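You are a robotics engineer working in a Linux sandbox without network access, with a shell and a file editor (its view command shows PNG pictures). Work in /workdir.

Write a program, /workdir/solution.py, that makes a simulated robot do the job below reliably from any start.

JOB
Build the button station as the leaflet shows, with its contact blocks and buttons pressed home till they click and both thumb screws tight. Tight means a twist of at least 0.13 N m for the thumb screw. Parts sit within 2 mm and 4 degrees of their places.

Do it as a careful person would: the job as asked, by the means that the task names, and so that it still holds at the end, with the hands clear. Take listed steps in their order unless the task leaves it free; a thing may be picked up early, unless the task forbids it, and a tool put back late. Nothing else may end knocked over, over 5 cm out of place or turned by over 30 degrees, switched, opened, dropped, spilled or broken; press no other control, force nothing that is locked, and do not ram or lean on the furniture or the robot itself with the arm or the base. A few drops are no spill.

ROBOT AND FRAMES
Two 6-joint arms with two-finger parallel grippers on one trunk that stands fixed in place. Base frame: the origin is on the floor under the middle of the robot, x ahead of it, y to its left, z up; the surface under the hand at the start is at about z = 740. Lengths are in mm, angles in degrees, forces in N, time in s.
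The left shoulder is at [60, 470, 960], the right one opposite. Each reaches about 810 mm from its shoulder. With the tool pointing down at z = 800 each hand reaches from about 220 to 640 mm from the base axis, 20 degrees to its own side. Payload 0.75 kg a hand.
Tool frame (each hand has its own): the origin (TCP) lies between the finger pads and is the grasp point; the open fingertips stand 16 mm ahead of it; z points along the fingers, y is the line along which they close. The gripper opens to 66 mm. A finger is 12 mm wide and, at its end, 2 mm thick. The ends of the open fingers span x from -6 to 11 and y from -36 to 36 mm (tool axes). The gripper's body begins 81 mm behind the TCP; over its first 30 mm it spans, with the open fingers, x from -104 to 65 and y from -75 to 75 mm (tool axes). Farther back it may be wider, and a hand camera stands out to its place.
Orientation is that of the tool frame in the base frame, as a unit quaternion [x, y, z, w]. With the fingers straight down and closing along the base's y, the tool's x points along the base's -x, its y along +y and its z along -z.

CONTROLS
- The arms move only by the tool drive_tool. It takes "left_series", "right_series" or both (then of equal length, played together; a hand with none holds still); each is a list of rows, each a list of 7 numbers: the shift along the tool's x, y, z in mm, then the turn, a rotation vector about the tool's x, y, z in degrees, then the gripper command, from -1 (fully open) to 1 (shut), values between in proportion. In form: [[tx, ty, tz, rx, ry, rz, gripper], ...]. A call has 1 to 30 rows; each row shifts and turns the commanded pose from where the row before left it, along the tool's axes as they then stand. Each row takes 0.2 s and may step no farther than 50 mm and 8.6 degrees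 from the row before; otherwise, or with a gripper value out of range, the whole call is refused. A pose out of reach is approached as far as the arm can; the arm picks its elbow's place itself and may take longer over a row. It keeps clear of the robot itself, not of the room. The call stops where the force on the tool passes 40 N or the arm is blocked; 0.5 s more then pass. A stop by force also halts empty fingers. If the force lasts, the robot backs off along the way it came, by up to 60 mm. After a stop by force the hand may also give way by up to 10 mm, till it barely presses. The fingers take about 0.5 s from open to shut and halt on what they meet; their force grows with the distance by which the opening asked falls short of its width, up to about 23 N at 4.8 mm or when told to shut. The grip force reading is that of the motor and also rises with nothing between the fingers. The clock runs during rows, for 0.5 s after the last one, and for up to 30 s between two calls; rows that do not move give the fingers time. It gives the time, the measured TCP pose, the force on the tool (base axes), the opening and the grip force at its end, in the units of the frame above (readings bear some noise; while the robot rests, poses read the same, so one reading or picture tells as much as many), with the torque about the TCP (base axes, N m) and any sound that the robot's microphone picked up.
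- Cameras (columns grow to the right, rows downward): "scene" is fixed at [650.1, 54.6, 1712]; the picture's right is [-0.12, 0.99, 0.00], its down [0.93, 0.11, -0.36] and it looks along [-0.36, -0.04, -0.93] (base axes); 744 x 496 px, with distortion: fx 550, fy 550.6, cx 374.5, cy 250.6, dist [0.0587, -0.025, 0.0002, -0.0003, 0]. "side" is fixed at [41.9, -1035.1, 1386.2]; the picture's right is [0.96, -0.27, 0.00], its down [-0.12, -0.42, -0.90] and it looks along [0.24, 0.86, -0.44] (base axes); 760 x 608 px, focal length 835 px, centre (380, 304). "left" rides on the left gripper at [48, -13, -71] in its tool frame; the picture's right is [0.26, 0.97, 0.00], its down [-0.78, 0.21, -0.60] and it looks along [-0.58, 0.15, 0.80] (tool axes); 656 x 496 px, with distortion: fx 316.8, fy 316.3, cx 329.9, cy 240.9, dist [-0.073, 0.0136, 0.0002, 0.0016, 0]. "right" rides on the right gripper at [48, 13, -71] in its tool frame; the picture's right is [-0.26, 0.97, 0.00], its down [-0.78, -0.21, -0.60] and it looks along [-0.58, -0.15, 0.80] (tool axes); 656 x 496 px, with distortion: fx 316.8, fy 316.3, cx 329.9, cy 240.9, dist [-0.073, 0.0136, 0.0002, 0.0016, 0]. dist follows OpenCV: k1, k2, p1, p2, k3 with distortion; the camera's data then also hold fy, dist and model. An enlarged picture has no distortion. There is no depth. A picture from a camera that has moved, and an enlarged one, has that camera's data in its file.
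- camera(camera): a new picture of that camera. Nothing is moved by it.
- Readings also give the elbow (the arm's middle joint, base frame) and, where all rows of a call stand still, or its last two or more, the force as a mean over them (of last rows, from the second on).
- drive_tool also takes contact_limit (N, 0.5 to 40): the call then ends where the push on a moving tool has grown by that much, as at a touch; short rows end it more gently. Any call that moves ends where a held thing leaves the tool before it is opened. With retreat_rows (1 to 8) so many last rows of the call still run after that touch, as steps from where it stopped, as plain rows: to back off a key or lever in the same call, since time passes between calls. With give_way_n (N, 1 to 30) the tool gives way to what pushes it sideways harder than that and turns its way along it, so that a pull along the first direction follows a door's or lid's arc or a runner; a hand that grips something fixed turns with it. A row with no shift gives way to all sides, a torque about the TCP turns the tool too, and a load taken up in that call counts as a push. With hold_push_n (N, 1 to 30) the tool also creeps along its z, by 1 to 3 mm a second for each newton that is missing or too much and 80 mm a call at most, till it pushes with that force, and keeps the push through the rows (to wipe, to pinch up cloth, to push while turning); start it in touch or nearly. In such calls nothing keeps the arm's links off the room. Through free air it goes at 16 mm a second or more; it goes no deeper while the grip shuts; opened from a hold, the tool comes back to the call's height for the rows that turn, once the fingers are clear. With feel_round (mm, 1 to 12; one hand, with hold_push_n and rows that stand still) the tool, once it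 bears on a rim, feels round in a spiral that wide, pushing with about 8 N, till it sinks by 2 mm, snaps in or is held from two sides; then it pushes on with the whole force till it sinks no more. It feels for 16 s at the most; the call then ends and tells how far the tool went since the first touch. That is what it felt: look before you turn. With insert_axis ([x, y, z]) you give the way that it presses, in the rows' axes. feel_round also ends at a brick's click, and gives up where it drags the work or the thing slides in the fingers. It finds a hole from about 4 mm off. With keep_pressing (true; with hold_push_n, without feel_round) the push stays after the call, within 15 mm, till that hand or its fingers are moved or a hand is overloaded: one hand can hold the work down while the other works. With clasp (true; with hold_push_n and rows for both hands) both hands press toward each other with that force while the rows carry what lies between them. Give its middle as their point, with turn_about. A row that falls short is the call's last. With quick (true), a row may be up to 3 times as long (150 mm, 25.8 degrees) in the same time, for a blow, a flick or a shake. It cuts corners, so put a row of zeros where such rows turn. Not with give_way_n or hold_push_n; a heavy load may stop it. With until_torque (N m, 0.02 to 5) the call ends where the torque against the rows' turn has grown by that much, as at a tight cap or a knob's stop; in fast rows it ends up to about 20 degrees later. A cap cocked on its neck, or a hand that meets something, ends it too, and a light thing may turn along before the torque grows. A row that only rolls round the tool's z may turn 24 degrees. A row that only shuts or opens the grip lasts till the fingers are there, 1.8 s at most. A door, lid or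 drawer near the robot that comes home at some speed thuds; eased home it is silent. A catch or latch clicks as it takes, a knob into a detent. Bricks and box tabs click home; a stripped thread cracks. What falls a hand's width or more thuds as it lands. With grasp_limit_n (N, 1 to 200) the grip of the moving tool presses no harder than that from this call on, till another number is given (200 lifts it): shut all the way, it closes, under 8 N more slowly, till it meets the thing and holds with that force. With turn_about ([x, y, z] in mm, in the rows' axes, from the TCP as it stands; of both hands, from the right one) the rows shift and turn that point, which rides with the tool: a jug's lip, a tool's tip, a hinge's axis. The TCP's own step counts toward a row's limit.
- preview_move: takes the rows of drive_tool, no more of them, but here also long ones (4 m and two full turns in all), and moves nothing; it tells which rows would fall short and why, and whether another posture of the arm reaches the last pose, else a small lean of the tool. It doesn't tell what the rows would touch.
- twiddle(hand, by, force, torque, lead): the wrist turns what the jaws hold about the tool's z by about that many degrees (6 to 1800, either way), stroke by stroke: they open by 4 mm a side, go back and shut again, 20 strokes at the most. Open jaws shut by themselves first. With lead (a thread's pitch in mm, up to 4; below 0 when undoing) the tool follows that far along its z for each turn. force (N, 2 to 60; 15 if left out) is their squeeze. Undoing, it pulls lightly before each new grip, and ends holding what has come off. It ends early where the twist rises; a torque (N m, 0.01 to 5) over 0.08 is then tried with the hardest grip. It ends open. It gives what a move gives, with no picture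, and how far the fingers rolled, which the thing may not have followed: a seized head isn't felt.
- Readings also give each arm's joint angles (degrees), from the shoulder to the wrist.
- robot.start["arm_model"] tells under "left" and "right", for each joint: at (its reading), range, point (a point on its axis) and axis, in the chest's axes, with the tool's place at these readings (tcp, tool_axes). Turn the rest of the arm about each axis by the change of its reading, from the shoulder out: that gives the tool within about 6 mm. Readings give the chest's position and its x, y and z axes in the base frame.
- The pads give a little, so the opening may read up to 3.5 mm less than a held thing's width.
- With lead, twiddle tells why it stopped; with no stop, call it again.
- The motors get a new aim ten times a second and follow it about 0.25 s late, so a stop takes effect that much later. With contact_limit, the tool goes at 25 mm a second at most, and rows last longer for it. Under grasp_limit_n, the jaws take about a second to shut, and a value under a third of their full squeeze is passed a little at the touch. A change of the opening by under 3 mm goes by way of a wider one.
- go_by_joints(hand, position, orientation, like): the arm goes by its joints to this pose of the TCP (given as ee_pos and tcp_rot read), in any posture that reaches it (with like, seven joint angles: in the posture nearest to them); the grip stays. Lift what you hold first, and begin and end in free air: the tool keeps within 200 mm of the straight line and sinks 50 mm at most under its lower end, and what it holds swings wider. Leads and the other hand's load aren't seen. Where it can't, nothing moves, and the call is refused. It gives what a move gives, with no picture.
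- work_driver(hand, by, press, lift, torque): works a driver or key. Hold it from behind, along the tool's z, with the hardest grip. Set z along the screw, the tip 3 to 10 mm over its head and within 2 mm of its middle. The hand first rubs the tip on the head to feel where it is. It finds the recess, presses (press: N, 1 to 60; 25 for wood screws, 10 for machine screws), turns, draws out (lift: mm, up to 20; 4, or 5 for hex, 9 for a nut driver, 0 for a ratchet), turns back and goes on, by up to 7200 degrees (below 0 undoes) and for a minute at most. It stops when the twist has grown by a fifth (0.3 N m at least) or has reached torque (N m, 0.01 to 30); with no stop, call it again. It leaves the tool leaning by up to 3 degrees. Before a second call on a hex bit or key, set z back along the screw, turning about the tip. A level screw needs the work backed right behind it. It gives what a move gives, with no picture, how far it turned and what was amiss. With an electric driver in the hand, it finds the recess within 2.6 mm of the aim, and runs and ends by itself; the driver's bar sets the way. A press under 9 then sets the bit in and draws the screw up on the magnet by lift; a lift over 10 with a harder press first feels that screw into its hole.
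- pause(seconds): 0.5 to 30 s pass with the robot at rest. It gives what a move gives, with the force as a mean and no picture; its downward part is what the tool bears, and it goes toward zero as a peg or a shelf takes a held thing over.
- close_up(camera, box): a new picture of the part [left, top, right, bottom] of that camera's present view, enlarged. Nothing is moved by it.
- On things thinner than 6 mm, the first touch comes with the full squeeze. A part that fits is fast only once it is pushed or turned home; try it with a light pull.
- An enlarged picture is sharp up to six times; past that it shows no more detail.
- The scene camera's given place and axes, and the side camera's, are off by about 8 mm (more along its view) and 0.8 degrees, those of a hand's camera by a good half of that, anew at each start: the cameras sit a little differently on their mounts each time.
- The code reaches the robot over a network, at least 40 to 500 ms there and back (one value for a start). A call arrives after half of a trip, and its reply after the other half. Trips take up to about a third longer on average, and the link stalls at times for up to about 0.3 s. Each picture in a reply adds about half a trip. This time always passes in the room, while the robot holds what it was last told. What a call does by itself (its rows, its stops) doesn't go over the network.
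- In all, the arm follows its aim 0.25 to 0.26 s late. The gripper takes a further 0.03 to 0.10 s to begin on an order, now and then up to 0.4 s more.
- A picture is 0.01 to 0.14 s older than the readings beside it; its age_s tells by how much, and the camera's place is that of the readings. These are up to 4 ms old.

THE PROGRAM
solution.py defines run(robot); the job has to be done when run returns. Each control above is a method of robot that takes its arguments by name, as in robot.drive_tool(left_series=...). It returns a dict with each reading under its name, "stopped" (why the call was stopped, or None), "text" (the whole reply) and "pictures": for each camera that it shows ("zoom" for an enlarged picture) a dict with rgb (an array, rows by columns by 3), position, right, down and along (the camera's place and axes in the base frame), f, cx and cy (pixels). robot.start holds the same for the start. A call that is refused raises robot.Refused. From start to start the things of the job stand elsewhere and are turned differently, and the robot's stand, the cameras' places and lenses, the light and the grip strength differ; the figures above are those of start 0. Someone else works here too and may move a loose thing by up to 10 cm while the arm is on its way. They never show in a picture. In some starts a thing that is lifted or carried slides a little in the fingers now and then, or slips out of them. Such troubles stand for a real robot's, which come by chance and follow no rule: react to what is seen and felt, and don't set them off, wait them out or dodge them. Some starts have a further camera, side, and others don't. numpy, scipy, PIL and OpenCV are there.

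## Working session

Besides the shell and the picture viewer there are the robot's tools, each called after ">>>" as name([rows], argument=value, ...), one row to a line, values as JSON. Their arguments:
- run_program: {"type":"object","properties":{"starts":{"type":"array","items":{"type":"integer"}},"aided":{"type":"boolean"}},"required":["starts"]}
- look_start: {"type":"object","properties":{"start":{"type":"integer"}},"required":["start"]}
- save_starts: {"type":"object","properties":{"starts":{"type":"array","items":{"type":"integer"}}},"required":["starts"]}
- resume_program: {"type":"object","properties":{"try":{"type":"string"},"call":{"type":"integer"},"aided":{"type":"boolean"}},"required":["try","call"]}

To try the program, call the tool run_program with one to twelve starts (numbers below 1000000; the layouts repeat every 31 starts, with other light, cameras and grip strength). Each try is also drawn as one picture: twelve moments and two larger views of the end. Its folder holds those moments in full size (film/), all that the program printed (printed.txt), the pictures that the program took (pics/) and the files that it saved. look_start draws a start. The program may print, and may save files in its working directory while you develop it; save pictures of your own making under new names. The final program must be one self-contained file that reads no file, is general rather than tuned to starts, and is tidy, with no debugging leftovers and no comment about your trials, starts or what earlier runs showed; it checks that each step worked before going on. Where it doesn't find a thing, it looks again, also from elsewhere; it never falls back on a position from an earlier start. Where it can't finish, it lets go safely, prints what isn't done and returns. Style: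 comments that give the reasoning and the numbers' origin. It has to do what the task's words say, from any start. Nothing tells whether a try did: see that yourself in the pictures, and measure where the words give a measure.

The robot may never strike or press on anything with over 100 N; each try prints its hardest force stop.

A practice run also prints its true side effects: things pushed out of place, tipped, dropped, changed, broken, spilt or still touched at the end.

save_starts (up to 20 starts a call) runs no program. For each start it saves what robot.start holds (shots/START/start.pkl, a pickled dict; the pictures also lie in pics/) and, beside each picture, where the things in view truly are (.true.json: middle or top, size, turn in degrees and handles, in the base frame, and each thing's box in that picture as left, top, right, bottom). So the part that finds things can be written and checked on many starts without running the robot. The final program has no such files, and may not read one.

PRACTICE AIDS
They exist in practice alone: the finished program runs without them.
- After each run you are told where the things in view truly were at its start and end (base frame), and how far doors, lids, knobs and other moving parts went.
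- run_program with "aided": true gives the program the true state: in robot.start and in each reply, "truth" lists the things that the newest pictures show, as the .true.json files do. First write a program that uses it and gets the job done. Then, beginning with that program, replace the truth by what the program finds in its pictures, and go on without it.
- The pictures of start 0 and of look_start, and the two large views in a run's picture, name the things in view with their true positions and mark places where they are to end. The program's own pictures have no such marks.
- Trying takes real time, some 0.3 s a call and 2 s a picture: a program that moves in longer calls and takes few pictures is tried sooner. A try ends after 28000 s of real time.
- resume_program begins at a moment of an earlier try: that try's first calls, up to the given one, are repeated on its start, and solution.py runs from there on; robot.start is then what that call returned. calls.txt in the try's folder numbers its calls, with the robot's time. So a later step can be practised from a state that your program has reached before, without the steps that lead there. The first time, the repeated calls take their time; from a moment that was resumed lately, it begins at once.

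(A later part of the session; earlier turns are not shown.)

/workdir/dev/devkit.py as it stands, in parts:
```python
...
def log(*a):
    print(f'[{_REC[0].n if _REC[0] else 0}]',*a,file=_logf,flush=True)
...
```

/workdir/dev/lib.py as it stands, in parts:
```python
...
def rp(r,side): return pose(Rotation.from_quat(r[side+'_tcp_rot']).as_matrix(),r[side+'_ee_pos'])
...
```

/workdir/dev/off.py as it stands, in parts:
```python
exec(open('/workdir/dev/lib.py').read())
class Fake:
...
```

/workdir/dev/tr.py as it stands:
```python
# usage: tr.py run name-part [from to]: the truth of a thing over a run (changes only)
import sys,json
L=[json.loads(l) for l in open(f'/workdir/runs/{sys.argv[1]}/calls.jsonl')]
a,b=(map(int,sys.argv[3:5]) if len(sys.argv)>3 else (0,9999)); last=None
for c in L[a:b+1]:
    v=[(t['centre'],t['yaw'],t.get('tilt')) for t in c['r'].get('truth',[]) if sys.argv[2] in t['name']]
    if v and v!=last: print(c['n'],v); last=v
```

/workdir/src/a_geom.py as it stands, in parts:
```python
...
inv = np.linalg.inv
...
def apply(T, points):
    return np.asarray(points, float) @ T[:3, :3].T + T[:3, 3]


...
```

View /workdir/view/a.png

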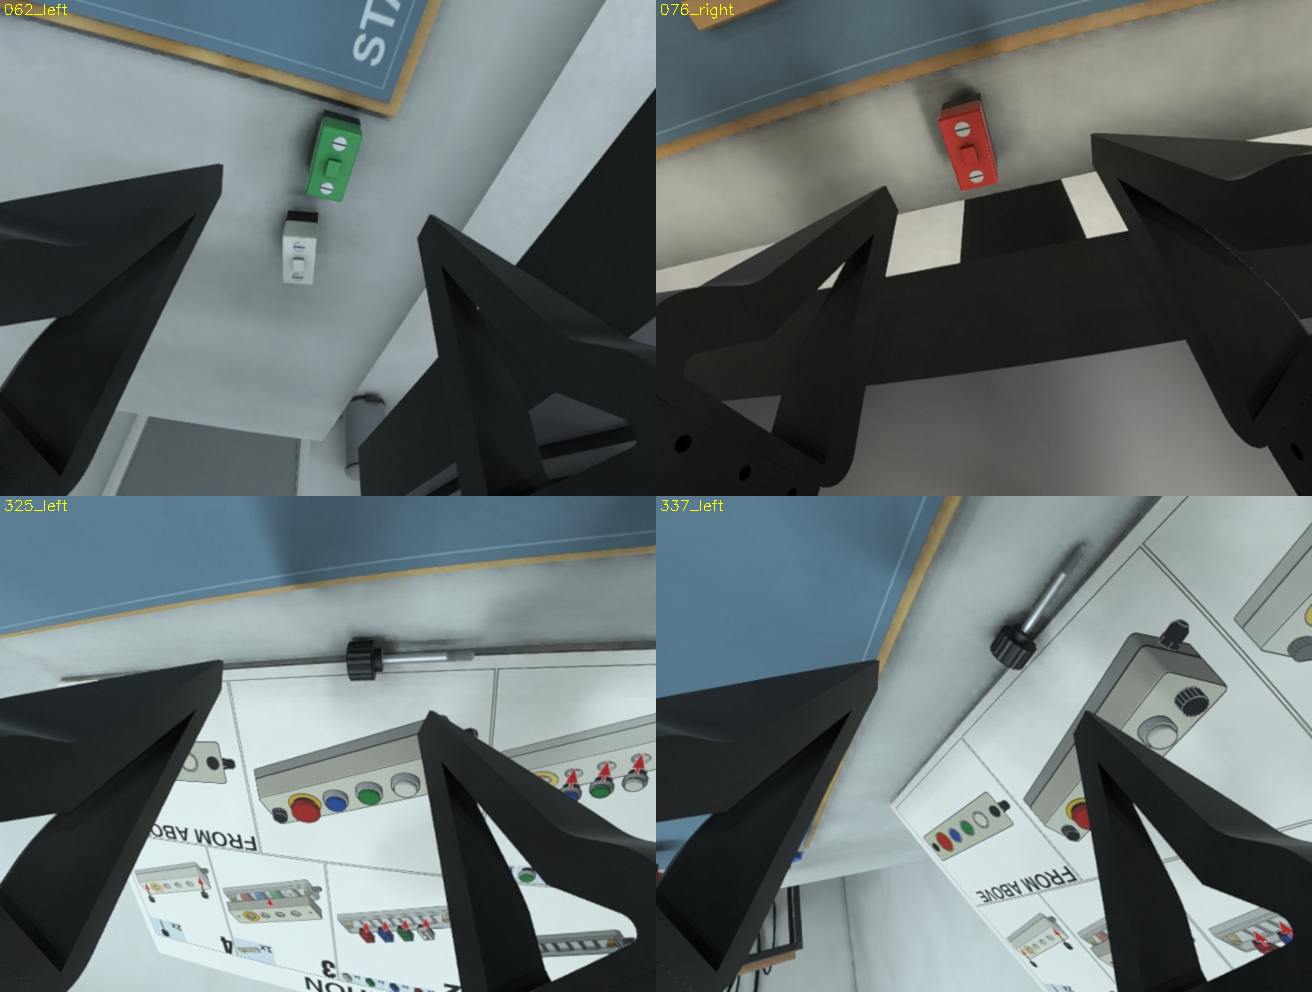

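```bash
cd /workdir; f(){ awk -F'[][]' -v a=$2 -v b=$3 '$2>=a && $2<=b' runs/026_start$1/log.txt | grep -v 'learn.*True' | cut -c1-170; echo; }; f 110 360 650 | grep -v aim | sed 's/measure first thumb screw/m/' | tr '\n' ' ' | cut -c1-5000; echo; python dev/tr.py 026_start110 'screw' 360 650 | cut -c1-90 | tr '\n' ' '; grep -h 'take off' runs/026_start*/log.txt | sed 's/.*off \[//; s/\]//' | python -c "
import sys,numpy as np
np.set_printoptions(precision=2,suppress=True)
a=np.loadtxt(sys.stdin); print(len(a),a.mean(0),a.std(0)); print(np.percentile(abs(a),[50,90,99,100],axis=0))"
```

```text
[360] stand [  0.5 101.5  44.3] 1.2 sup 0.83 [368] m [-0.3 -0.9 -0.4 -0.5 -0.1  1.6] sup 0.75 z 13.6 [371] m [ 0.5 -0.5 -0.  -0.2 -0.4  3. ] sup 0.74 z 13.6 [373] m [ 0.7 -0.1 -0.   0.3 -0.4  2.6] sup 0.71 z 13.6 [378] twist -0.02 330.0 [379] m [ 0.2 -0.6 -0.4 -0.4 -0.3  0.9] sup 0.68 z 13.2 [384] twist -0.06 330.0 [385] m [-0.8 -0.2 -0.8 -0.1 -0.3  1.4] sup 0.64 z 12.4 [387] m [-0.6 -0.5 -0.1 -0.3 -0.2  1.1] sup 0.65 z 12.3 [389] m [-0.7 -0.6  0.1 -0.4 -0.1  2.5] sup 0.64 z 12.4 [394] twist -0.0 330.0 [395] m [-0.8 -0.6 -0.5 -0.4 -0.2  0.8] sup 0.66 z 11.9 [397] m [-0.6 -0.4 -0.  -0.3 -0.3  0.9] sup 0.66 z 11.8 [402] twist -0.06 330.0 [403] m [-0.6 -0.3 -0.8 -0.1 -0.1  2. ] sup 0.65 z 11.0 [405] m [-0.4 -0.4 -0.2 -0.1 -0.2  1.1] sup 0.65 z 10.8 [407] m [-0.4 -0.4  0.1 -0.2 -0.2  2.1] sup 0.65 z 10.8 [427] twist -0.04 320.0 [428] m [-0.6 -0.7 -0.5 -0.2 -0.2  1.5] sup 0.66 z 10.3 [430] m [-0.3 -0.6 -0.1  0.1 -0.4 -0.1] sup 0.67 z 10.2 [450] twist -0.02 320.0 [451] m [-0.4 -0.7 -0.8 -0.1 -0.1  1.1] sup 0.63 z 9.4 [467] twist 0.2 240.0 [476] twist 0.18 [485] twist 0.16 [486] m [ 0.8 -0.7 -0.1 -0.3 -0.1 -0.5] sup 0.64 z 9.3 [488] m [ 0.9 -0.8  0.2 -0.4 -0.2  1. ] sup 0.65 z 9.5 [494]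 twist 0.01 40.0 [495] m [ 0.5  0.9 -0.4  0.4 -0.4 -2.1] sup 0.56 z 9.1 [497] m [ 0.3  0.3  0.  -0.3 -0.3  1.7] sup 0.66 z 9.2 [499] m [ 0.2  0.1 -0.1 -0.4 -0.2  2.2] sup 0.67 z 9.1 [505] twist 0.22 40.0 [514] twist 0.14 [515] m [ 0.9 -0.1  0.1 -0.2 -0.3  0.2] sup 0.66 z 9.1 [520] twist 0.11 20.0 [529] twist 0.12 [530] m [ 1.  -0.2  0.1 -0.2 -0.3 -0.5] sup 0.62 z 9.2 [535] twist 0.13 20.0 [544] twist 0.1 [545] m [ 0.8 -0.4 -0.  -0.2 -0.1  0.7] sup 0.65 z 9.2 [550] twist 0.09 20.0 [559] twist 0.11 [560] m [ 0.9 -0.6  0.  -0.1 -0.1 -0. ] sup 0.66 z 9.2 [562] m [ 0.9 -0.4 -0.   0.  -0.2 -0.6] sup 0.64 z 9.2 [564] m [ 0.8 -0.5  0.  -0.1 -0.  -0.2] sup 0.65 z 9.2 [566] m [ 1.  -0.6 -0.  -0.1 -0.2  0.1] sup 0.64 z 9.2 [571] twist 0.1 20.0 [580] twist 0.07 [581] m [ 0.9 -0.5 -0.1 -0.1 -0.   1.8] sup 0.62 z 9.1 [583] m [ 0.9 -0.5  0.  -0.1 -0.1 -0.3] sup 0.63 z 9.1 [589] twist 0.26 40.0 [598] twist 0.13 [598] TROUBLE the first thumb screw does not come tight [604] m [ 1.3 -0.8 -0.4 -0.4 -0.5  0.6] sup 0.82 z 8.7 [607] m [ 0.8 -0.5  0.2 -0.1  0.1  0.7] sup 0.70 z 8.8 [609] m [ 0.9 -0.3  0.   0.1 -0.2  1.1] sup 0.69 z 8.9 [611] m [ 1.  -0.3 -0.1 -0.  -0.2  0.3] sup 0.69 z 8.7 [618] twist -0.12 60.0 [619] m [ 1.   0.7 -0.   0.  -0.3  1.2] sup 0.64 z 8.7 [621] m [ 1.   0.5 -0.  -0.1 -0.2  1.1] sup 0.63 z 8.7 [627] twist 0.12 40.0 [636] twist 0.11 [637] m [ 1.1  0.4 -0.2 -0.1 -0.3  0.1] sup 0.64 z 8.5 [642] twist 0.12 20.0  

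360 [([396.0, 121.0, 823.0], -46.0, 1), ([394.0, -81.0, 788.0], 81.0, 0)] 368 [([395.0, 121.0, 793.0], -46.0, 0), ([394.0, -81.0, 788.0], 81.0, 0)] 379 [([395.0, 121.0, 792.0], -15.0, 0), ([394.0, -81.0, 788.0], 81.0, 0)] 385 [([394.0, 121.0, 791.0], 16.0, 0), ([394.0, -81.0, 788.0], 81.0, 0)] 395 [([394.0, 121.0, 791.0], 47.0, 0), ([394.0, -81.0, 788.0], 82.0, 0)] 403 [([394.0, 121.0, 790.0], 76.0, 0), ([394.0, -81.0, 788.0], 82.0, 0)] 428 [([394.0, 121.0, 789.0], 117.0, 0), ([394.0, -81.0, 788.0], 82.0, 0)] 451 [([394.0, 121.0, 788.0], 157.0, 0), ([394.0, -81.0, 788.0], 82.0, 0)] 486 [([396.0, 121.0, 788.0], -74.0, 0), ([394.0, -81.0, 788.0], 81.0, 0)] 495 [([395.0, 122.0, 788.0], -74.0, 0), ([395.0, -80.0, 788.0], 81.0, 0)] 515 [([396.0, 122.0, 788.0], -76.0, 0), ([394.0, -80.0, 788.0], 81.0, 0)] 530 [([396.0, 121.0, 788.0], -77.0, 0), ([394.0, -81.0, 788.0], 81.0, 0)] 545 [([396.0, 121.0, 788.0], -78.0, 0), ([394.0, -81.0, 788.0], 81.0, 0)] 560 [([396.0, 121.0, 788.0], -79.0, 0), ([394.0, -81.0, 788.0], 81.0, 0)] 581 [([396.0, 121.0, 788.0], -80.0, 0), ([394.0, -81.0, 788.0], 81.0, 0)] 604 [([396.0, 121.0, 788.0], -81.0, 0), ([394.0, -81.0, 788.0], 81.0, 0)] 619 [([396.0, 122.0, 788.0], -81.0, 0), ([395.0, -80.0, 788.0], 81.0, 0)] 637 [([396.0, 123.0, 788.0], -82.0, 0), ([395.0, -79.0, 788.0], 81.0, 0)] 190 [-0.05  0.1   0.15 -0.16  0.04 -0.04] [1.26 1.04 1.36 0.77 0.76 0.25]
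[[0.6  0.7  0.8  0.6  0.5  0.2 ]
 [1.92 1.6  2.1  1.3  1.3  0.4 ]
 [3.59 2.72 4.44 1.71 1.82 0.7 ]
 [5.5  4.1  4.9  1.9  2.   0.8 ]]
```

```bash
cd /workdir; python - <<'E'
import json,numpy as np
from scipy.spatial.transform import Rotation as R
L=[json.loads(l) for l in open('/workdir/runs/026_start110/calls.jsonl')]
for c in L[462:486]+L[531:560]+L[567:581]:
    r=c['r']
    if 'clock' in r:
        s='left' if 'left_series' in c['args'] else 'right'; rows=np.array(c['args'][s+'_series']); z=R.from_quat(r[s+'_tcp_rot']).as_matrix()[:,2]
        print(c['n'],round(rows[:,5].sum(),1),rows[-1,6].round(2),'q',r[s+'_joint angles'][4:],'gap',r[s+'_finger_gap'],'gf',r[s+'_grip_force'],'tq',round(-np.dot(r[s+'_torque'],z),2),r[s+'_force'])
E
```

```text
462 20.0 1.0 q [-3.2, 57.8, -15.2] gap 18.4 gf 23.1 tq 0.03 [0.5, 0.4, 0.2]
463 20.0 1.0 q [-3.3, 57.7, -34.9] gap 18.4 gf 23.0 tq 0.1 [1.2, 1.1, 0.6]
464 20.0 1.0 q [-3.3, 57.8, -54.6] gap 18.5 gf 23.1 tq 0.08 [-1.1, 2.1, -0.1]
465 20.0 1.0 q [-3.2, 57.7, -73.8] gap 18.4 gf 23.2 tq 0.21 [-0.3, 0.2, 2.3]
466 0.0 0.05 q [-3.1, 57.6, -75.6] gap 31.4 gf 0.0 tq -0.01 [1.0, -1.0, 0.5]
467 -75.0 0.05 q [-3.1, 57.8, -0.7] gap 31.4 gf 0.1 tq -0.0 [0.0, 0.5, -0.8]
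468 0.0 1.0 q [-3.0, 57.7, -0.7] gap 18.5 gf 23.4 tq -0.03 [0.2, -0.6, 1.2]
469 3.0 1.0 q [-3.0, 57.8, -2.9] gap 18.3 gf 23.0 tq 0.09 [-1.5, 2.6, -0.5]
470 3.0 1.0 q [-3.1, 57.7, -5.6] gap 18.3 gf 22.8 tq 0.07 [1.0, -1.2, 0.9]
471 3.0 1.0 q [-3.1, 57.8, -8.3] gap 18.2 gf 22.9 tq 0.14 [-0.7, 0.6, -0.2]
472 3.0 1.0 q [-3.1, 57.9, -11.1] gap 18.2 gf 23.2 tq 0.17 [-2.2, 3.5, 0.7]
473 3.0 1.0 q [-3.2, 57.8, -13.9] gap 18.3 gf 23.2 tq 0.21 [0.9, -1.6, 1.7]
474 3.0 1.0 q [-3.2, 57.8, -16.9] gap 18.3 gf 22.8 tq 0.21 [-2.1, 2.2, -1.1]
475 0.0 0.05 q [-3.3, 57.7, -18.1] gap 31.3 gf 0.1 tq 0.01 [1.2, -0.5, 0.1]
476 -18.0 0.05 q [-3.1, 57.8, -0.9] gap 31.3 gf 0.1 tq 0.02 [-2.4, 3.4, -0.1]
477 0.0 1.0 q [-3.1, 57.9, -0.8] gap 18.8 gf 23.1 tq -0.04 [-0.3, -0.4, 1.8]
478 3.0 1.0 q [-3.1, 57.8, -2.8] gap 18.8 gf 22.7 tq 0.11 [1.0, -0.7, 3.0]
479 3.0 1.0 q [-3.1, 57.7, -5.8] gap 18.5 gf 22.9 tq 0.09 [-1.8, 2.4, -0.2]
480 3.0 1.0 q [-3.1, 57.8, -8.9] gap 18.8 gf 22.9 tq 0.09 [-1.7, 2.3, 0.9]
481 3.0 1.0 q [-3.1, 57.8, -11.4] gap 18.7 gf 23.3 tq 0.13 [-2.3, 2.8, -0.4]
482 3.0 1.0 q [-3.1, 57.8, -14.3] gap 18.7 gf 22.2 tq 0.14 [-2.7, 2.1, 0.8]
483 3.0 1.0 q [-3.1, 57.8, -16.7] gap 18.8 gf 22.6 tq 0.19 [-2.2, 2.4, -0.2]
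484 0.0 0.05 q [-3.1, 57.9, -18.5] gap 31.6 gf 0.0 tq 0.04 [-1.2, 2.6, 0.0]
485 -18.0 0.05 q [-3.2, 57.9, -0.7] gap 31.6 gf 0.1 tq 0.02 [-0.6, 0.4, 0.8]
531 -165.0 0.05 q [-4.1, 57.5, 164.4] gap 31.3 gf 0.1 tq -0.05 [0.1, 0.2, -0.1]
532 0.0 1.0 q [-4.2, 57.6, 164.7] gap 18.1 gf 23.0 tq -0.0 [0.2, -2.2, -0.3]
533 20.0 1.0 q [-4.2, 57.6, 146.1] gap 18.7 gf 23.3 tq 0.14 [0.3, -2.4, 0.8]
534 0.0 0.05 q [-4.2, 57.8, 145.0] gap 31.6 gf 0.0 tq 0.03 [-2.9, 2.1, 0.2]
535 145.0 0.05 q [-4.2, 57.9, 0.0] gap 31.6 gf 0.0 tq -0.03 [-1.8, 1.9, -0.6]
536 0.0 1.0 q [-4.2, 57.9, 0.0] gap 18.6 gf 22.9 tq 0.01 [-2.0, 0.8, -0.4]
537 3.0 1.0 q [-4.2, 57.8, -2.1] gap 18.6 gf 23.0 tq 0.11 [-0.4, -1.1, 0.0]
538 3.0 1.0 q [-4.2, 57.8, -5.0] gap 18.6 gf 22.3 tq 0.14 [-0.8, 0.1, -0.1]
539 3.0 1.0 q [-4.2, 57.8, -8.2] gap 18.5 gf 23.2 tq 0.1 [-1.3, 0.2, 0.2]
540 3.0 1.0 q [-4.2, 57.9, -11.7] gap 18.3 gf 23.0 tq 0.08 [-2.1, 2.9, 0.2]
541 3.0 1.0 q [-4.2, 57.8, -14.3] gap 18.4 gf 22.6 tq 0.06 [-0.1, -1.2, 0.7]
542 3.0 1.0 q [-4.2, 57.8, -17.3] gap 18.3 gf 22.7 tq 0.11 [-1.4, 1.9, 0.4]
543 0.0 0.05 q [-4.3, 57.7, -17.8] gap 31.2 gf 0.0 tq 0.02 [1.6, -1.8, 0.3]
544 -18.0 0.05 q [-4.3, 57.7, -0.5] gap 31.2 gf 0.1 tq 0.0 [1.2, -0.2, 0.9]
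546 -165.0 0.05 q [-4.2, 57.7, 164.3] gap 31.2 gf 0.0 tq 0.02 [-1.1, 1.2, -0.4]
547 0.0 1.0 q [-4.3, 57.6, 165.0] gap 18.4 gf 23.5 tq 0.03 [0.6, -1.2, -0.4]
548 20.0 1.0 q [-4.0, 57.6, 145.9] gap 18.9 gf 22.6 tq 0.12 [-1.0, 0.5, -0.3]
549 0.0 0.05 q [-4.1, 57.6, 144.6] gap 31.5 gf 0.1 tq 0.01 [1.0, -2.1, 0.7]
550 145.0 0.05 q [-4.2, 57.8, 0.1] gap 31.5 gf 0.0 tq -0.01 [-0.4, 0.2, -0.2]
551 0.0 1.0 q [-4.3, 57.8, 0.1] gap 18.7 gf 23.3 tq 0.04 [0.2, -0.8, -0.3]
552 3.0 1.0 q [-4.2, 57.8, -2.0] gap 18.7 gf 23.4 tq 0.16 [-1.1, 0.1, -0.3]
553 3.0 1.0 q [-4.2, 57.8, -4.9] gap 18.7 gf 22.9 tq 0.12 [0.1, 0.2, 0.8]
554 3.0 1.0 q [-4.2, 57.8, -8.1] gap 18.6 gf 23.5 tq 0.09 [-2.0, 0.3, 0.6]
555 3.0 1.0 q [-4.2, 57.8, -11.3] gap 18.4 gf 23.1 tq 0.05 [-1.5, 1.0, 0.3]
556 3.0 1.0 q [-4.2, 57.8, -14.5] gap 18.4 gf 23.3 tq 0.06 [-1.7, 0.7, -0.7]
557 3.0 1.0 q [-4.2, 57.8, -16.9] gap 18.3 gf 23.3 tq 0.09 [-1.8, 1.0, 0.1]
558 0.0 0.05 q [-4.3, 57.7, -17.8] gap 31.2 gf 0.1 tq 0.05 [1.5, -2.8, 0.2]
559 -18.0 0.05 q [-4.2, 57.6, -0.4] gap 31.2 gf 0.1 tq 0.05 [-1.1, -0.9, 0.8]
567 -165.0 0.05 q [-3.8, 57.3, 163.8] gap 31.2 gf 0.1 tq -0.03 [-0.5, 0.0, -0.1]
568 0.0 1.0 q [-3.8, 57.3, 164.3] gap 18.1 gf 23.3 tq 0.0 [-0.6, -0.9, 0.2]
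569 20.0 1.0 q [-3.8, 57.3, 145.6] gap 18.6 gf 23.3 tq 0.16 [-3.3, 2.4, 0.9]
570 0.0 0.05 q [-3.8, 57.3, 144.6] gap 32.0 gf 0.2 tq 0.02 [0.3, -0.9, 0.1]
571 145.0 0.05 q [-3.9, 57.4, -0.2] gap 32.0 gf 0.1 tq 0.01 [-2.2, 3.4, -0.2]
572 0.0 1.0 q [-3.9, 57.4, -0.3] gap 18.8 gf 22.8 tq 0.08 [-1.8, 1.2, 0.1]
573 3.0 1.0 q [-3.9, 57.3, -2.2] gap 18.8 gf 22.9 tq 0.09 [0.9, -3.2, 2.6]
574 3.0 1.0 q [-3.8, 57.3, -5.5] gap 18.8 gf 22.7 tq 0.1 [-2.3, 1.0, 0.3]
575 3.0 1.0 q [-3.8, 57.4, -8.6] gap 18.7 gf 22.9 tq 0.09 [-0.4, -0.2, 0.4]
576 3.0 1.0 q [-3.8, 57.3, -12.1] gap 19.0 gf 22.8 tq 0.09 [-1.2, 0.2, -0.4]
577 3.0 1.0 q [-3.8, 57.4, -14.9] gap 18.6 gf 23.4 tq 0.07 [0.7, 0.0, -0.1]
578 3.0 1.0 q [-3.7, 57.4, -17.6] gap 18.5 gf 23.0 tq 0.11 [0.0, -0.1, 0.4]
579 0.0 0.05 q [-3.8, 57.2, -18.6] gap 31.4 gf 0.1 tq 0.03 [1.6, -1.9, 0.6]
580 -18.0 0.05 q [-3.9, 57.2, -0.6] gap 31.4 gf 0.1 tq -0.0 [0.5, 0.3, -0.1]
```

```bash
cd /workdir; for r in runs/026_start*; do echo -n "$(basename $r): "; grep -e 'twist' $r/log.txt | awk '{ if (NF==4) {if ($3>=0.09) printf "(%s) ",$3} else printf "%s ",$3}'; python - $r <<'E'
import sys,json
L=[json.loads(l) for l in open(sys.argv[1]+'/calls.jsonl')]
print(' gf',max(c['r'].get('left_grip_force',0) for c in L),max(c['r'].get('right_grip_force',0) for c in L))
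E
done; grep -l '"pop"' runs/026*/calls.jsonl; python - <<'E'
import json,glob,collections
C=collections.Counter()
for f in sorted(glob.glob('/workdir/runs/02[56]*/calls.jsonl')):
    for l in open(f):
        if '"heard"' in l:
            c=json.loads(l); h=str(c['r']['heard']); C[h]+=1
            if h!='snap': print(f[14:27],c['n'],h)
print(C)
E
```

```text
026_start100: (0.15) 0.18 0.12 (0.26) 0.27 0.23 (0.25) 0.23 0.18  gf 27.7 27.6
026_start101: (0.11) 0.26 0.29 (0.12) 0.14 (0.23) 0.23 0.28  gf 32.9 32.7
026_start104: (0.22) 0.25 0.31 (0.17) 0.28 0.31  gf 33.7 33.6
026_start106: (0.23) 0.3 0.28 (0.1) 0.18 0.16 (0.21) 0.32 0.2  gf 33.9 33.9
026_start108: (0.18) 0.2 0.22 (0.13) 0.13 (0.27) 0.33 0.31  gf 33.9 33.8
026_start110: (0.1) 0.16 0.17 (0.2) 0.18 0.16 (0.22) 0.14 (0.11) 0.12 (0.13) 0.1 (0.09) 0.11 (0.1) 0.07 (0.26) 0.13 (0.12) 0.11 (0.12) 0.16 0.16  gf 23.8 23.9
026_start117: (0.1) 0.11 (0.22) 0.28 0.22 (0.19) 0.23 0.3  gf 32.5 32.9
026_start119: (0.14) 0.21 0.23 (0.24) 0.3 0.31  gf 33.4 33.8
026_start121: (0.12) 0.16 (0.28) 0.3 0.28 (0.14) 0.21 0.19  gf 33.8 33.9
026_start93: (0.16) 0.19 0.18 (0.13) 0.2 0.28  gf 31.9 31.8
026_start97: (0.13) 0.25 0.23 (0.1) 0.19 0.23  gf 33.9 33.9
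026_start98: (0.15) 0.18 0.18 (0.14) 0.28 0.28  gf 33.8 33.8
runs/026_start117/calls.jsonl
026_start117/ 136 pop
Counter({'snap': 118, 'pop': 1})
```

```bash
cd /workdir; cat > /tmp/p2.py <<'E'
exec(open('/workdir/dev/lib.py').read())
import re
for run in sorted(glob.glob('/workdir/runs/026_start*')):
    name=os.path.basename(run); L=[json.loads(l) for l in open(run+'/calls.jsonl')]
    lines=open(run+'/log.txt').read().splitlines(); last=None; out=[]
    for l in lines:
        n=int(l[1:l.index(']')])
        if ' aim ' in l: last=(n,np.array(re.findall(r'\[([^\]]*)\]',l)[1].split(),float))
        if ' twist ' in l and len(l.split())==3:
            s='left' if 'left_series' in L[n]['args'] else 'right'
            before=[c for c in L[:last[0]] if 'clock' in c['r']][-1]['r']; now=L[n-8]['r']
            A,B=rp(before,s),rp(now,s)
            head=apply(A,12*Z)+last[1]
            off=apply(inv(B),head)
            out.append((float(l.split()[2])/now[s+'_grip_force']*30,*(off-12*Z),now[s+'_finger_gap']))
    for o in out: print(name[9:],np.round(o,2))
E
python /tmp/p2.py | sort -t'[' -k2 -n | awk '{printf "%s | ", $0; if (NR%2==0) print ""}'
```

```text
110 [ 0.09  0.24  0.18 -1.6  18.8 ] | 117 [ 0.1  -0.25  0.16 -1.31 18.3 ] | 
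108 [ 0.12 -1.25  0.05 -3.39 18.5 ] | 100 [ 0.13  0.05 -0.33 -1.18 18.9 ] | 
101 [ 0.13 -0.38 -0.45 -2.56 18.8 ] | 110 [ 0.13 -1.7   0.37 -1.93 18.6 ] | 
110 [ 0.14 -0.18  0.41 -0.97 18.7 ] | 110 [ 0.14 -1.21  0.39 -2.04 18.7 ] | 
106 [ 0.15 -1.53 -0.01 -0.64 18.3 ] | 121 [ 0.15  0.06 -0.01 -2.1  18.4 ] | 
106 [ 0.16 -2.6   0.03 -4.87 18.2 ] | 110 [ 0.16  0.19  0.77 -1.06 18.6 ] | 
98 [ 0.16  0.01 -0.44  1.71 18.1 ] | 110 [ 0.17  0.43  0.32 -1.3  18.8 ] | 
121 [ 0.17 -1.22  0.29 -2.51 18.5 ] | 93 [ 0.17 -0.19 -0.46 -0.92 18.5 ] | 
97 [ 0.17  0.02  0.2  -1.31 18.4 ] | 98 [ 0.17 -0.3  -0.7   1.51 18.5 ] | 
108 [ 0.18  1.75  0.82 -0.95 18.3 ] | 93 [ 0.18 -0.4  -0.57 -0.82 18.6 ] | 
106 [ 0.19 -1.72  0.45 -3.15 18.3 ] | 110 [ 0.19  0.59 -0.33 -0.84 18.5 ] | 
119 [ 0.19 -0.45  0.57 -2.78 18.2 ] | 121 [ 0.19 -1.94  0.26 -2.71 18.2 ] | 
93 [ 0.19 -0.25 -0.09  0.6  18.2 ] | 100 [ 0.2   0.03 -0.06 -1.3  18.9 ] | 
100 [ 0.2  -0.36  0.13 -3.19 18.5 ] | 108 [ 0.2   1.16  0.83 -0.86 18.6 ] | 
97 [ 0.2   0.02  0.2  -1.31 18.8 ] | 110 [ 0.21  0.49  0.52  1.61 18.5 ] | 
110 [ 0.21 -0.38  0.32 -1.58 18.6 ] | 110 [ 0.21 -0.58  0.41 -1.47 18.4 ] | 
110 [ 0.21 -0.9  -0.4  -1.09 18.8 ] | 117 [ 0.21  0.09  0.24 -1.02 18.3 ] | 
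117 [ 0.21 -1.57 -0.14 -1.06 18.3 ] | 119 [ 0.21  0.32  0.22 -2.92 18.4 ] | 
97 [ 0.21 -0.27  0.05 -5.32 18.1 ] | 101 [ 0.22 -0.79 -0.89 -2.22 18.4 ] | 
97 [ 0.22 -0.08  1.03 -5.3  18.  ] | 104 [ 0.23  0.42 -0.27 -1.47 18.7 ] | 
110 [ 0.23  0.31  0.15  1.51 18.7 ] | 110 [ 0.23 -0.81 -0.34 -1.29 18.5 ] | 
101 [ 0.24  0.46 -0.86  1.46 18.2 ] | 100 [ 0.25  1.02 -0.69 -0.46 18.3 ] | 
104 [ 0.25 -0.67  1.11 -3.4  18.1 ] | 121 [ 0.25 -1.33  0.12 -2.72 18.3 ] | 
98 [ 0.25 -0.04  0.85 -0.21 18.3 ] | 100 [ 0.26 -0.19 -0.16 -2.81 18.4 ] | 
101 [ 0.26 -1.14 -0.52 -2.33 18.1 ] | 106 [ 0.26 -0.37  0.56  0.39 18.2 ] | 
117 [ 0.26 -0.34  0.17 -1.2  18.2 ] | 98 [ 0.26 -0.29  0.14 -0.41 18.6 ] | 
101 [ 0.27  0.96 -1.11  1.04 18.5 ] | 106 [ 0.27 -0.6   0.1   0.29 18.3 ] | 
119 [ 0.27 -0.53 -0.64 -0.77 18.3 ] | 121 [ 0.27 -1.24  0.08 -2.71 18.1 ] | 
93 [ 0.27  0.3  -0.53  1.91 18.5 ] | 104 [ 0.28 -0.4   0.58 -3.7  18.5 ] | 
108 [ 0.28  0.37 -0.01 -2.61 18.  ] | 117 [ 0.28 -0.51  0.14 -1.29 18.2 ] | 
119 [ 0.28  0.07 -0.41 -0.6  18.2 ] | 104 [ 0.29 -0.19 -0.95 -1.16 18.2 ] | 
106 [ 0.29 -1.94 -0.23 -3.16 18.1 ] | 100 [ 0.3   0.3  -0.6  -0.56 18.3 ] | 
108 [ 0.3   0.54  0.02 -2.41 18.2 ] | 
```

```bash
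cd /workdir; f(){ awk -F'[][]' -v a=$2 -v b=$3 '$2>=a && $2<=b' runs/026_start$1/log.txt | grep -v 'learn.*True' | cut -c1-170; echo; }; f 117 118 150; python - <<'E'
import json,glob
L=[json.loads(l) for l in open('/workdir/runs/026_start117/calls.jsonl')]
for c in L[130:141]:
    r=c['r']; s='right'
    if 'clock' in r: print(c['n'],len(c['args'].get(s+'_series',[])),r[s+'_ee_pos'],r[s+'_force'],r[s+'_finger_gap'],r.get('heard'),r['stopped'])
print([l for l in L[136]['r']['text'].splitlines() if 'heard' in l])
g={}
for f in sorted(glob.glob('/workdir/runs/0*/calls.jsonl')):
    m=0
    for l in open(f):
        r=json.loads(l)['r']; m=max(m,r.get('left_grip_force',0),r.get('right_grip_force',0))
    g[f.split('start')[1].split('/')[0]]=max(m,g.get(f.split('start')[1].split('/')[0],0))
print(g)
E
python dev/tr.py 026_start117 'block' 125 150 | cut -c1-200
```

```text
[122] MOVE white contact block   right final 1.9 w 17.8 tilt 10 10 at [361.  47. 777.]  cpu 128
[125] found white contact block [('white', 286, 0.64, 1), ('white', 281, 0.71, 3), ('white', 281, 0.71, 3)] [-1.3 -0.1 -0.3]
[125] MOVE white contact block checked  right final 1.9 w 17.8 tilt 10 10 at [360.  48. 777.]  cpu 130
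[129] take off [-3.1 -1.3  4.9  1.2 -1.2 -0.1]
[132] aim [-0.6  2.5 -7.6] [ 8.   0.   0.9  0.   0.8 -1.  -1.9] sup 0.64
[134] aim [ 0.1 -0.5 -3.5] [ 1.   0.   0.   0.  -0.  -0.3 -0.5] sup 0.62
[135] entered white contact block heard: snap e [ 0.4 -1.  -0.   1.   1.3  1.1] z -0.7
[138] MOVE red contact block   left stage 29.6 w 17.8 tilt 29 40 at [608.  74. 771.] ([282.0, 0.0], 0) cpu 147
[141] found red contact block [('red', 293, 0.7, 17), ('red', 274, 0.69, 17), ('red', 214, 0.44, 21)] [-3.   0.6 -3.6]
[141] MOVE red contact block checked  left stage 27.5 w 38.4 tilt 44 50 at [606.  83. 764.] ([362.0, 54.0], 0) cpu 166
[146] take off [ 5.1 -0.3 -1.4  0.4  0.5  0.3]

130 1 [358.2, 51.6, 770.5] [-0.4, -0.3, 0.9] 17.4 None None
131 20 [400.1, -64.4, 807.8] [3.2, 2.6, 0.9] 17.4 None None
133 3 [398.8, -61.5, 803.5] [-0.2, -0.3, 0.5] 17.4 None None
135 13 [398.4, -62.2, 772.7] [-7.1, -5.6, 21.2] 17.3 snap None
136 2 [398.5, -62.0, 773.1] [-0.6, -1.9, 6.2] 17.3 pop None
137 1 [398.2, -62.0, 773.3] [-0.2, -0.5, -0.4] 29.4 None None
138 4 [398.3, -62.7, 812.8] [0.9, 1.1, -2.8] 29.4 None None
139 25 [256.8, -568.8, 1087.2] [1.7, -0.9, 1.0] 29.4 None None
140 0 [255.4, -568.3, 1086.4] [1.4, -0.5, 0.6] 29.4 None None
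['heard: pop']
{'12': 0.3, '15': 0.3, '2': 0.2, '26': 0.2, '5': 0.2, '7': 0.3, '0': 23.6, '32': 0.1, '35': 0.2, '36': 0.1, '37': 0.2, '40': 0.2, '42': 0.1, '43': 0.2, '44': 0.1, '46': 0.2, '47': 0.1, '51': 0.2, '54': 0.1, '3': 28.0, '63': 33.9, '65': 33.7, '74': 33.8, '100': 27.7, '101': 32.9, '104': 33.7, '106': 33.9, '108': 33.9, '110': 23.9, '117': 32.9, '119': 33.8, '121': 33.9, '93': 31.9, '97': 33.9, '98': 33.8}
125 [([363.0, 50.0, 764.0], -9.0, 0), ([395.0, -110.0, 768.0], -90.0, 0), ([395.0, -152.0, 768.0], -89.0, 0), ([614.0, 72.0, 760.0], -87.0, 17)]
132 [([397.0, -68.0, 803.0], 90.0, 7), ([395.0, -110.0, 768.0], -90.0, 0), ([395.0, -152.0, 768.0], -89.0, 0), ([614.0, 72.0, 760.0], -87.0, 17)]
134 [([396.0, -65.0, 799.0], 91.0, 7), ([395.0, -110.0, 768.0], -90.0, 0), ([395.0, -152.0, 768.0], -89.0, 0), ([614.0, 72.0, 760.0], -87.0, 17)]
141 [([395.0, -68.0, 769.0], 89.0, 0), ([395.0, -110.0, 768.0], -90.0, 0), ([395.0, -152.0, 768.0], -89.0, 0), ([614.0, 72.0, 759.0], -87.0, 17)]
150 [([395.0, -68.0, 769.0], 89.0, 0), ([395.0, -110.0, 768.0], -90.0, 0), ([395.0, -152.0, 768.0], -89.0, 0), ([360.0, 62.0, 790.0], -43.0, 11)]
```

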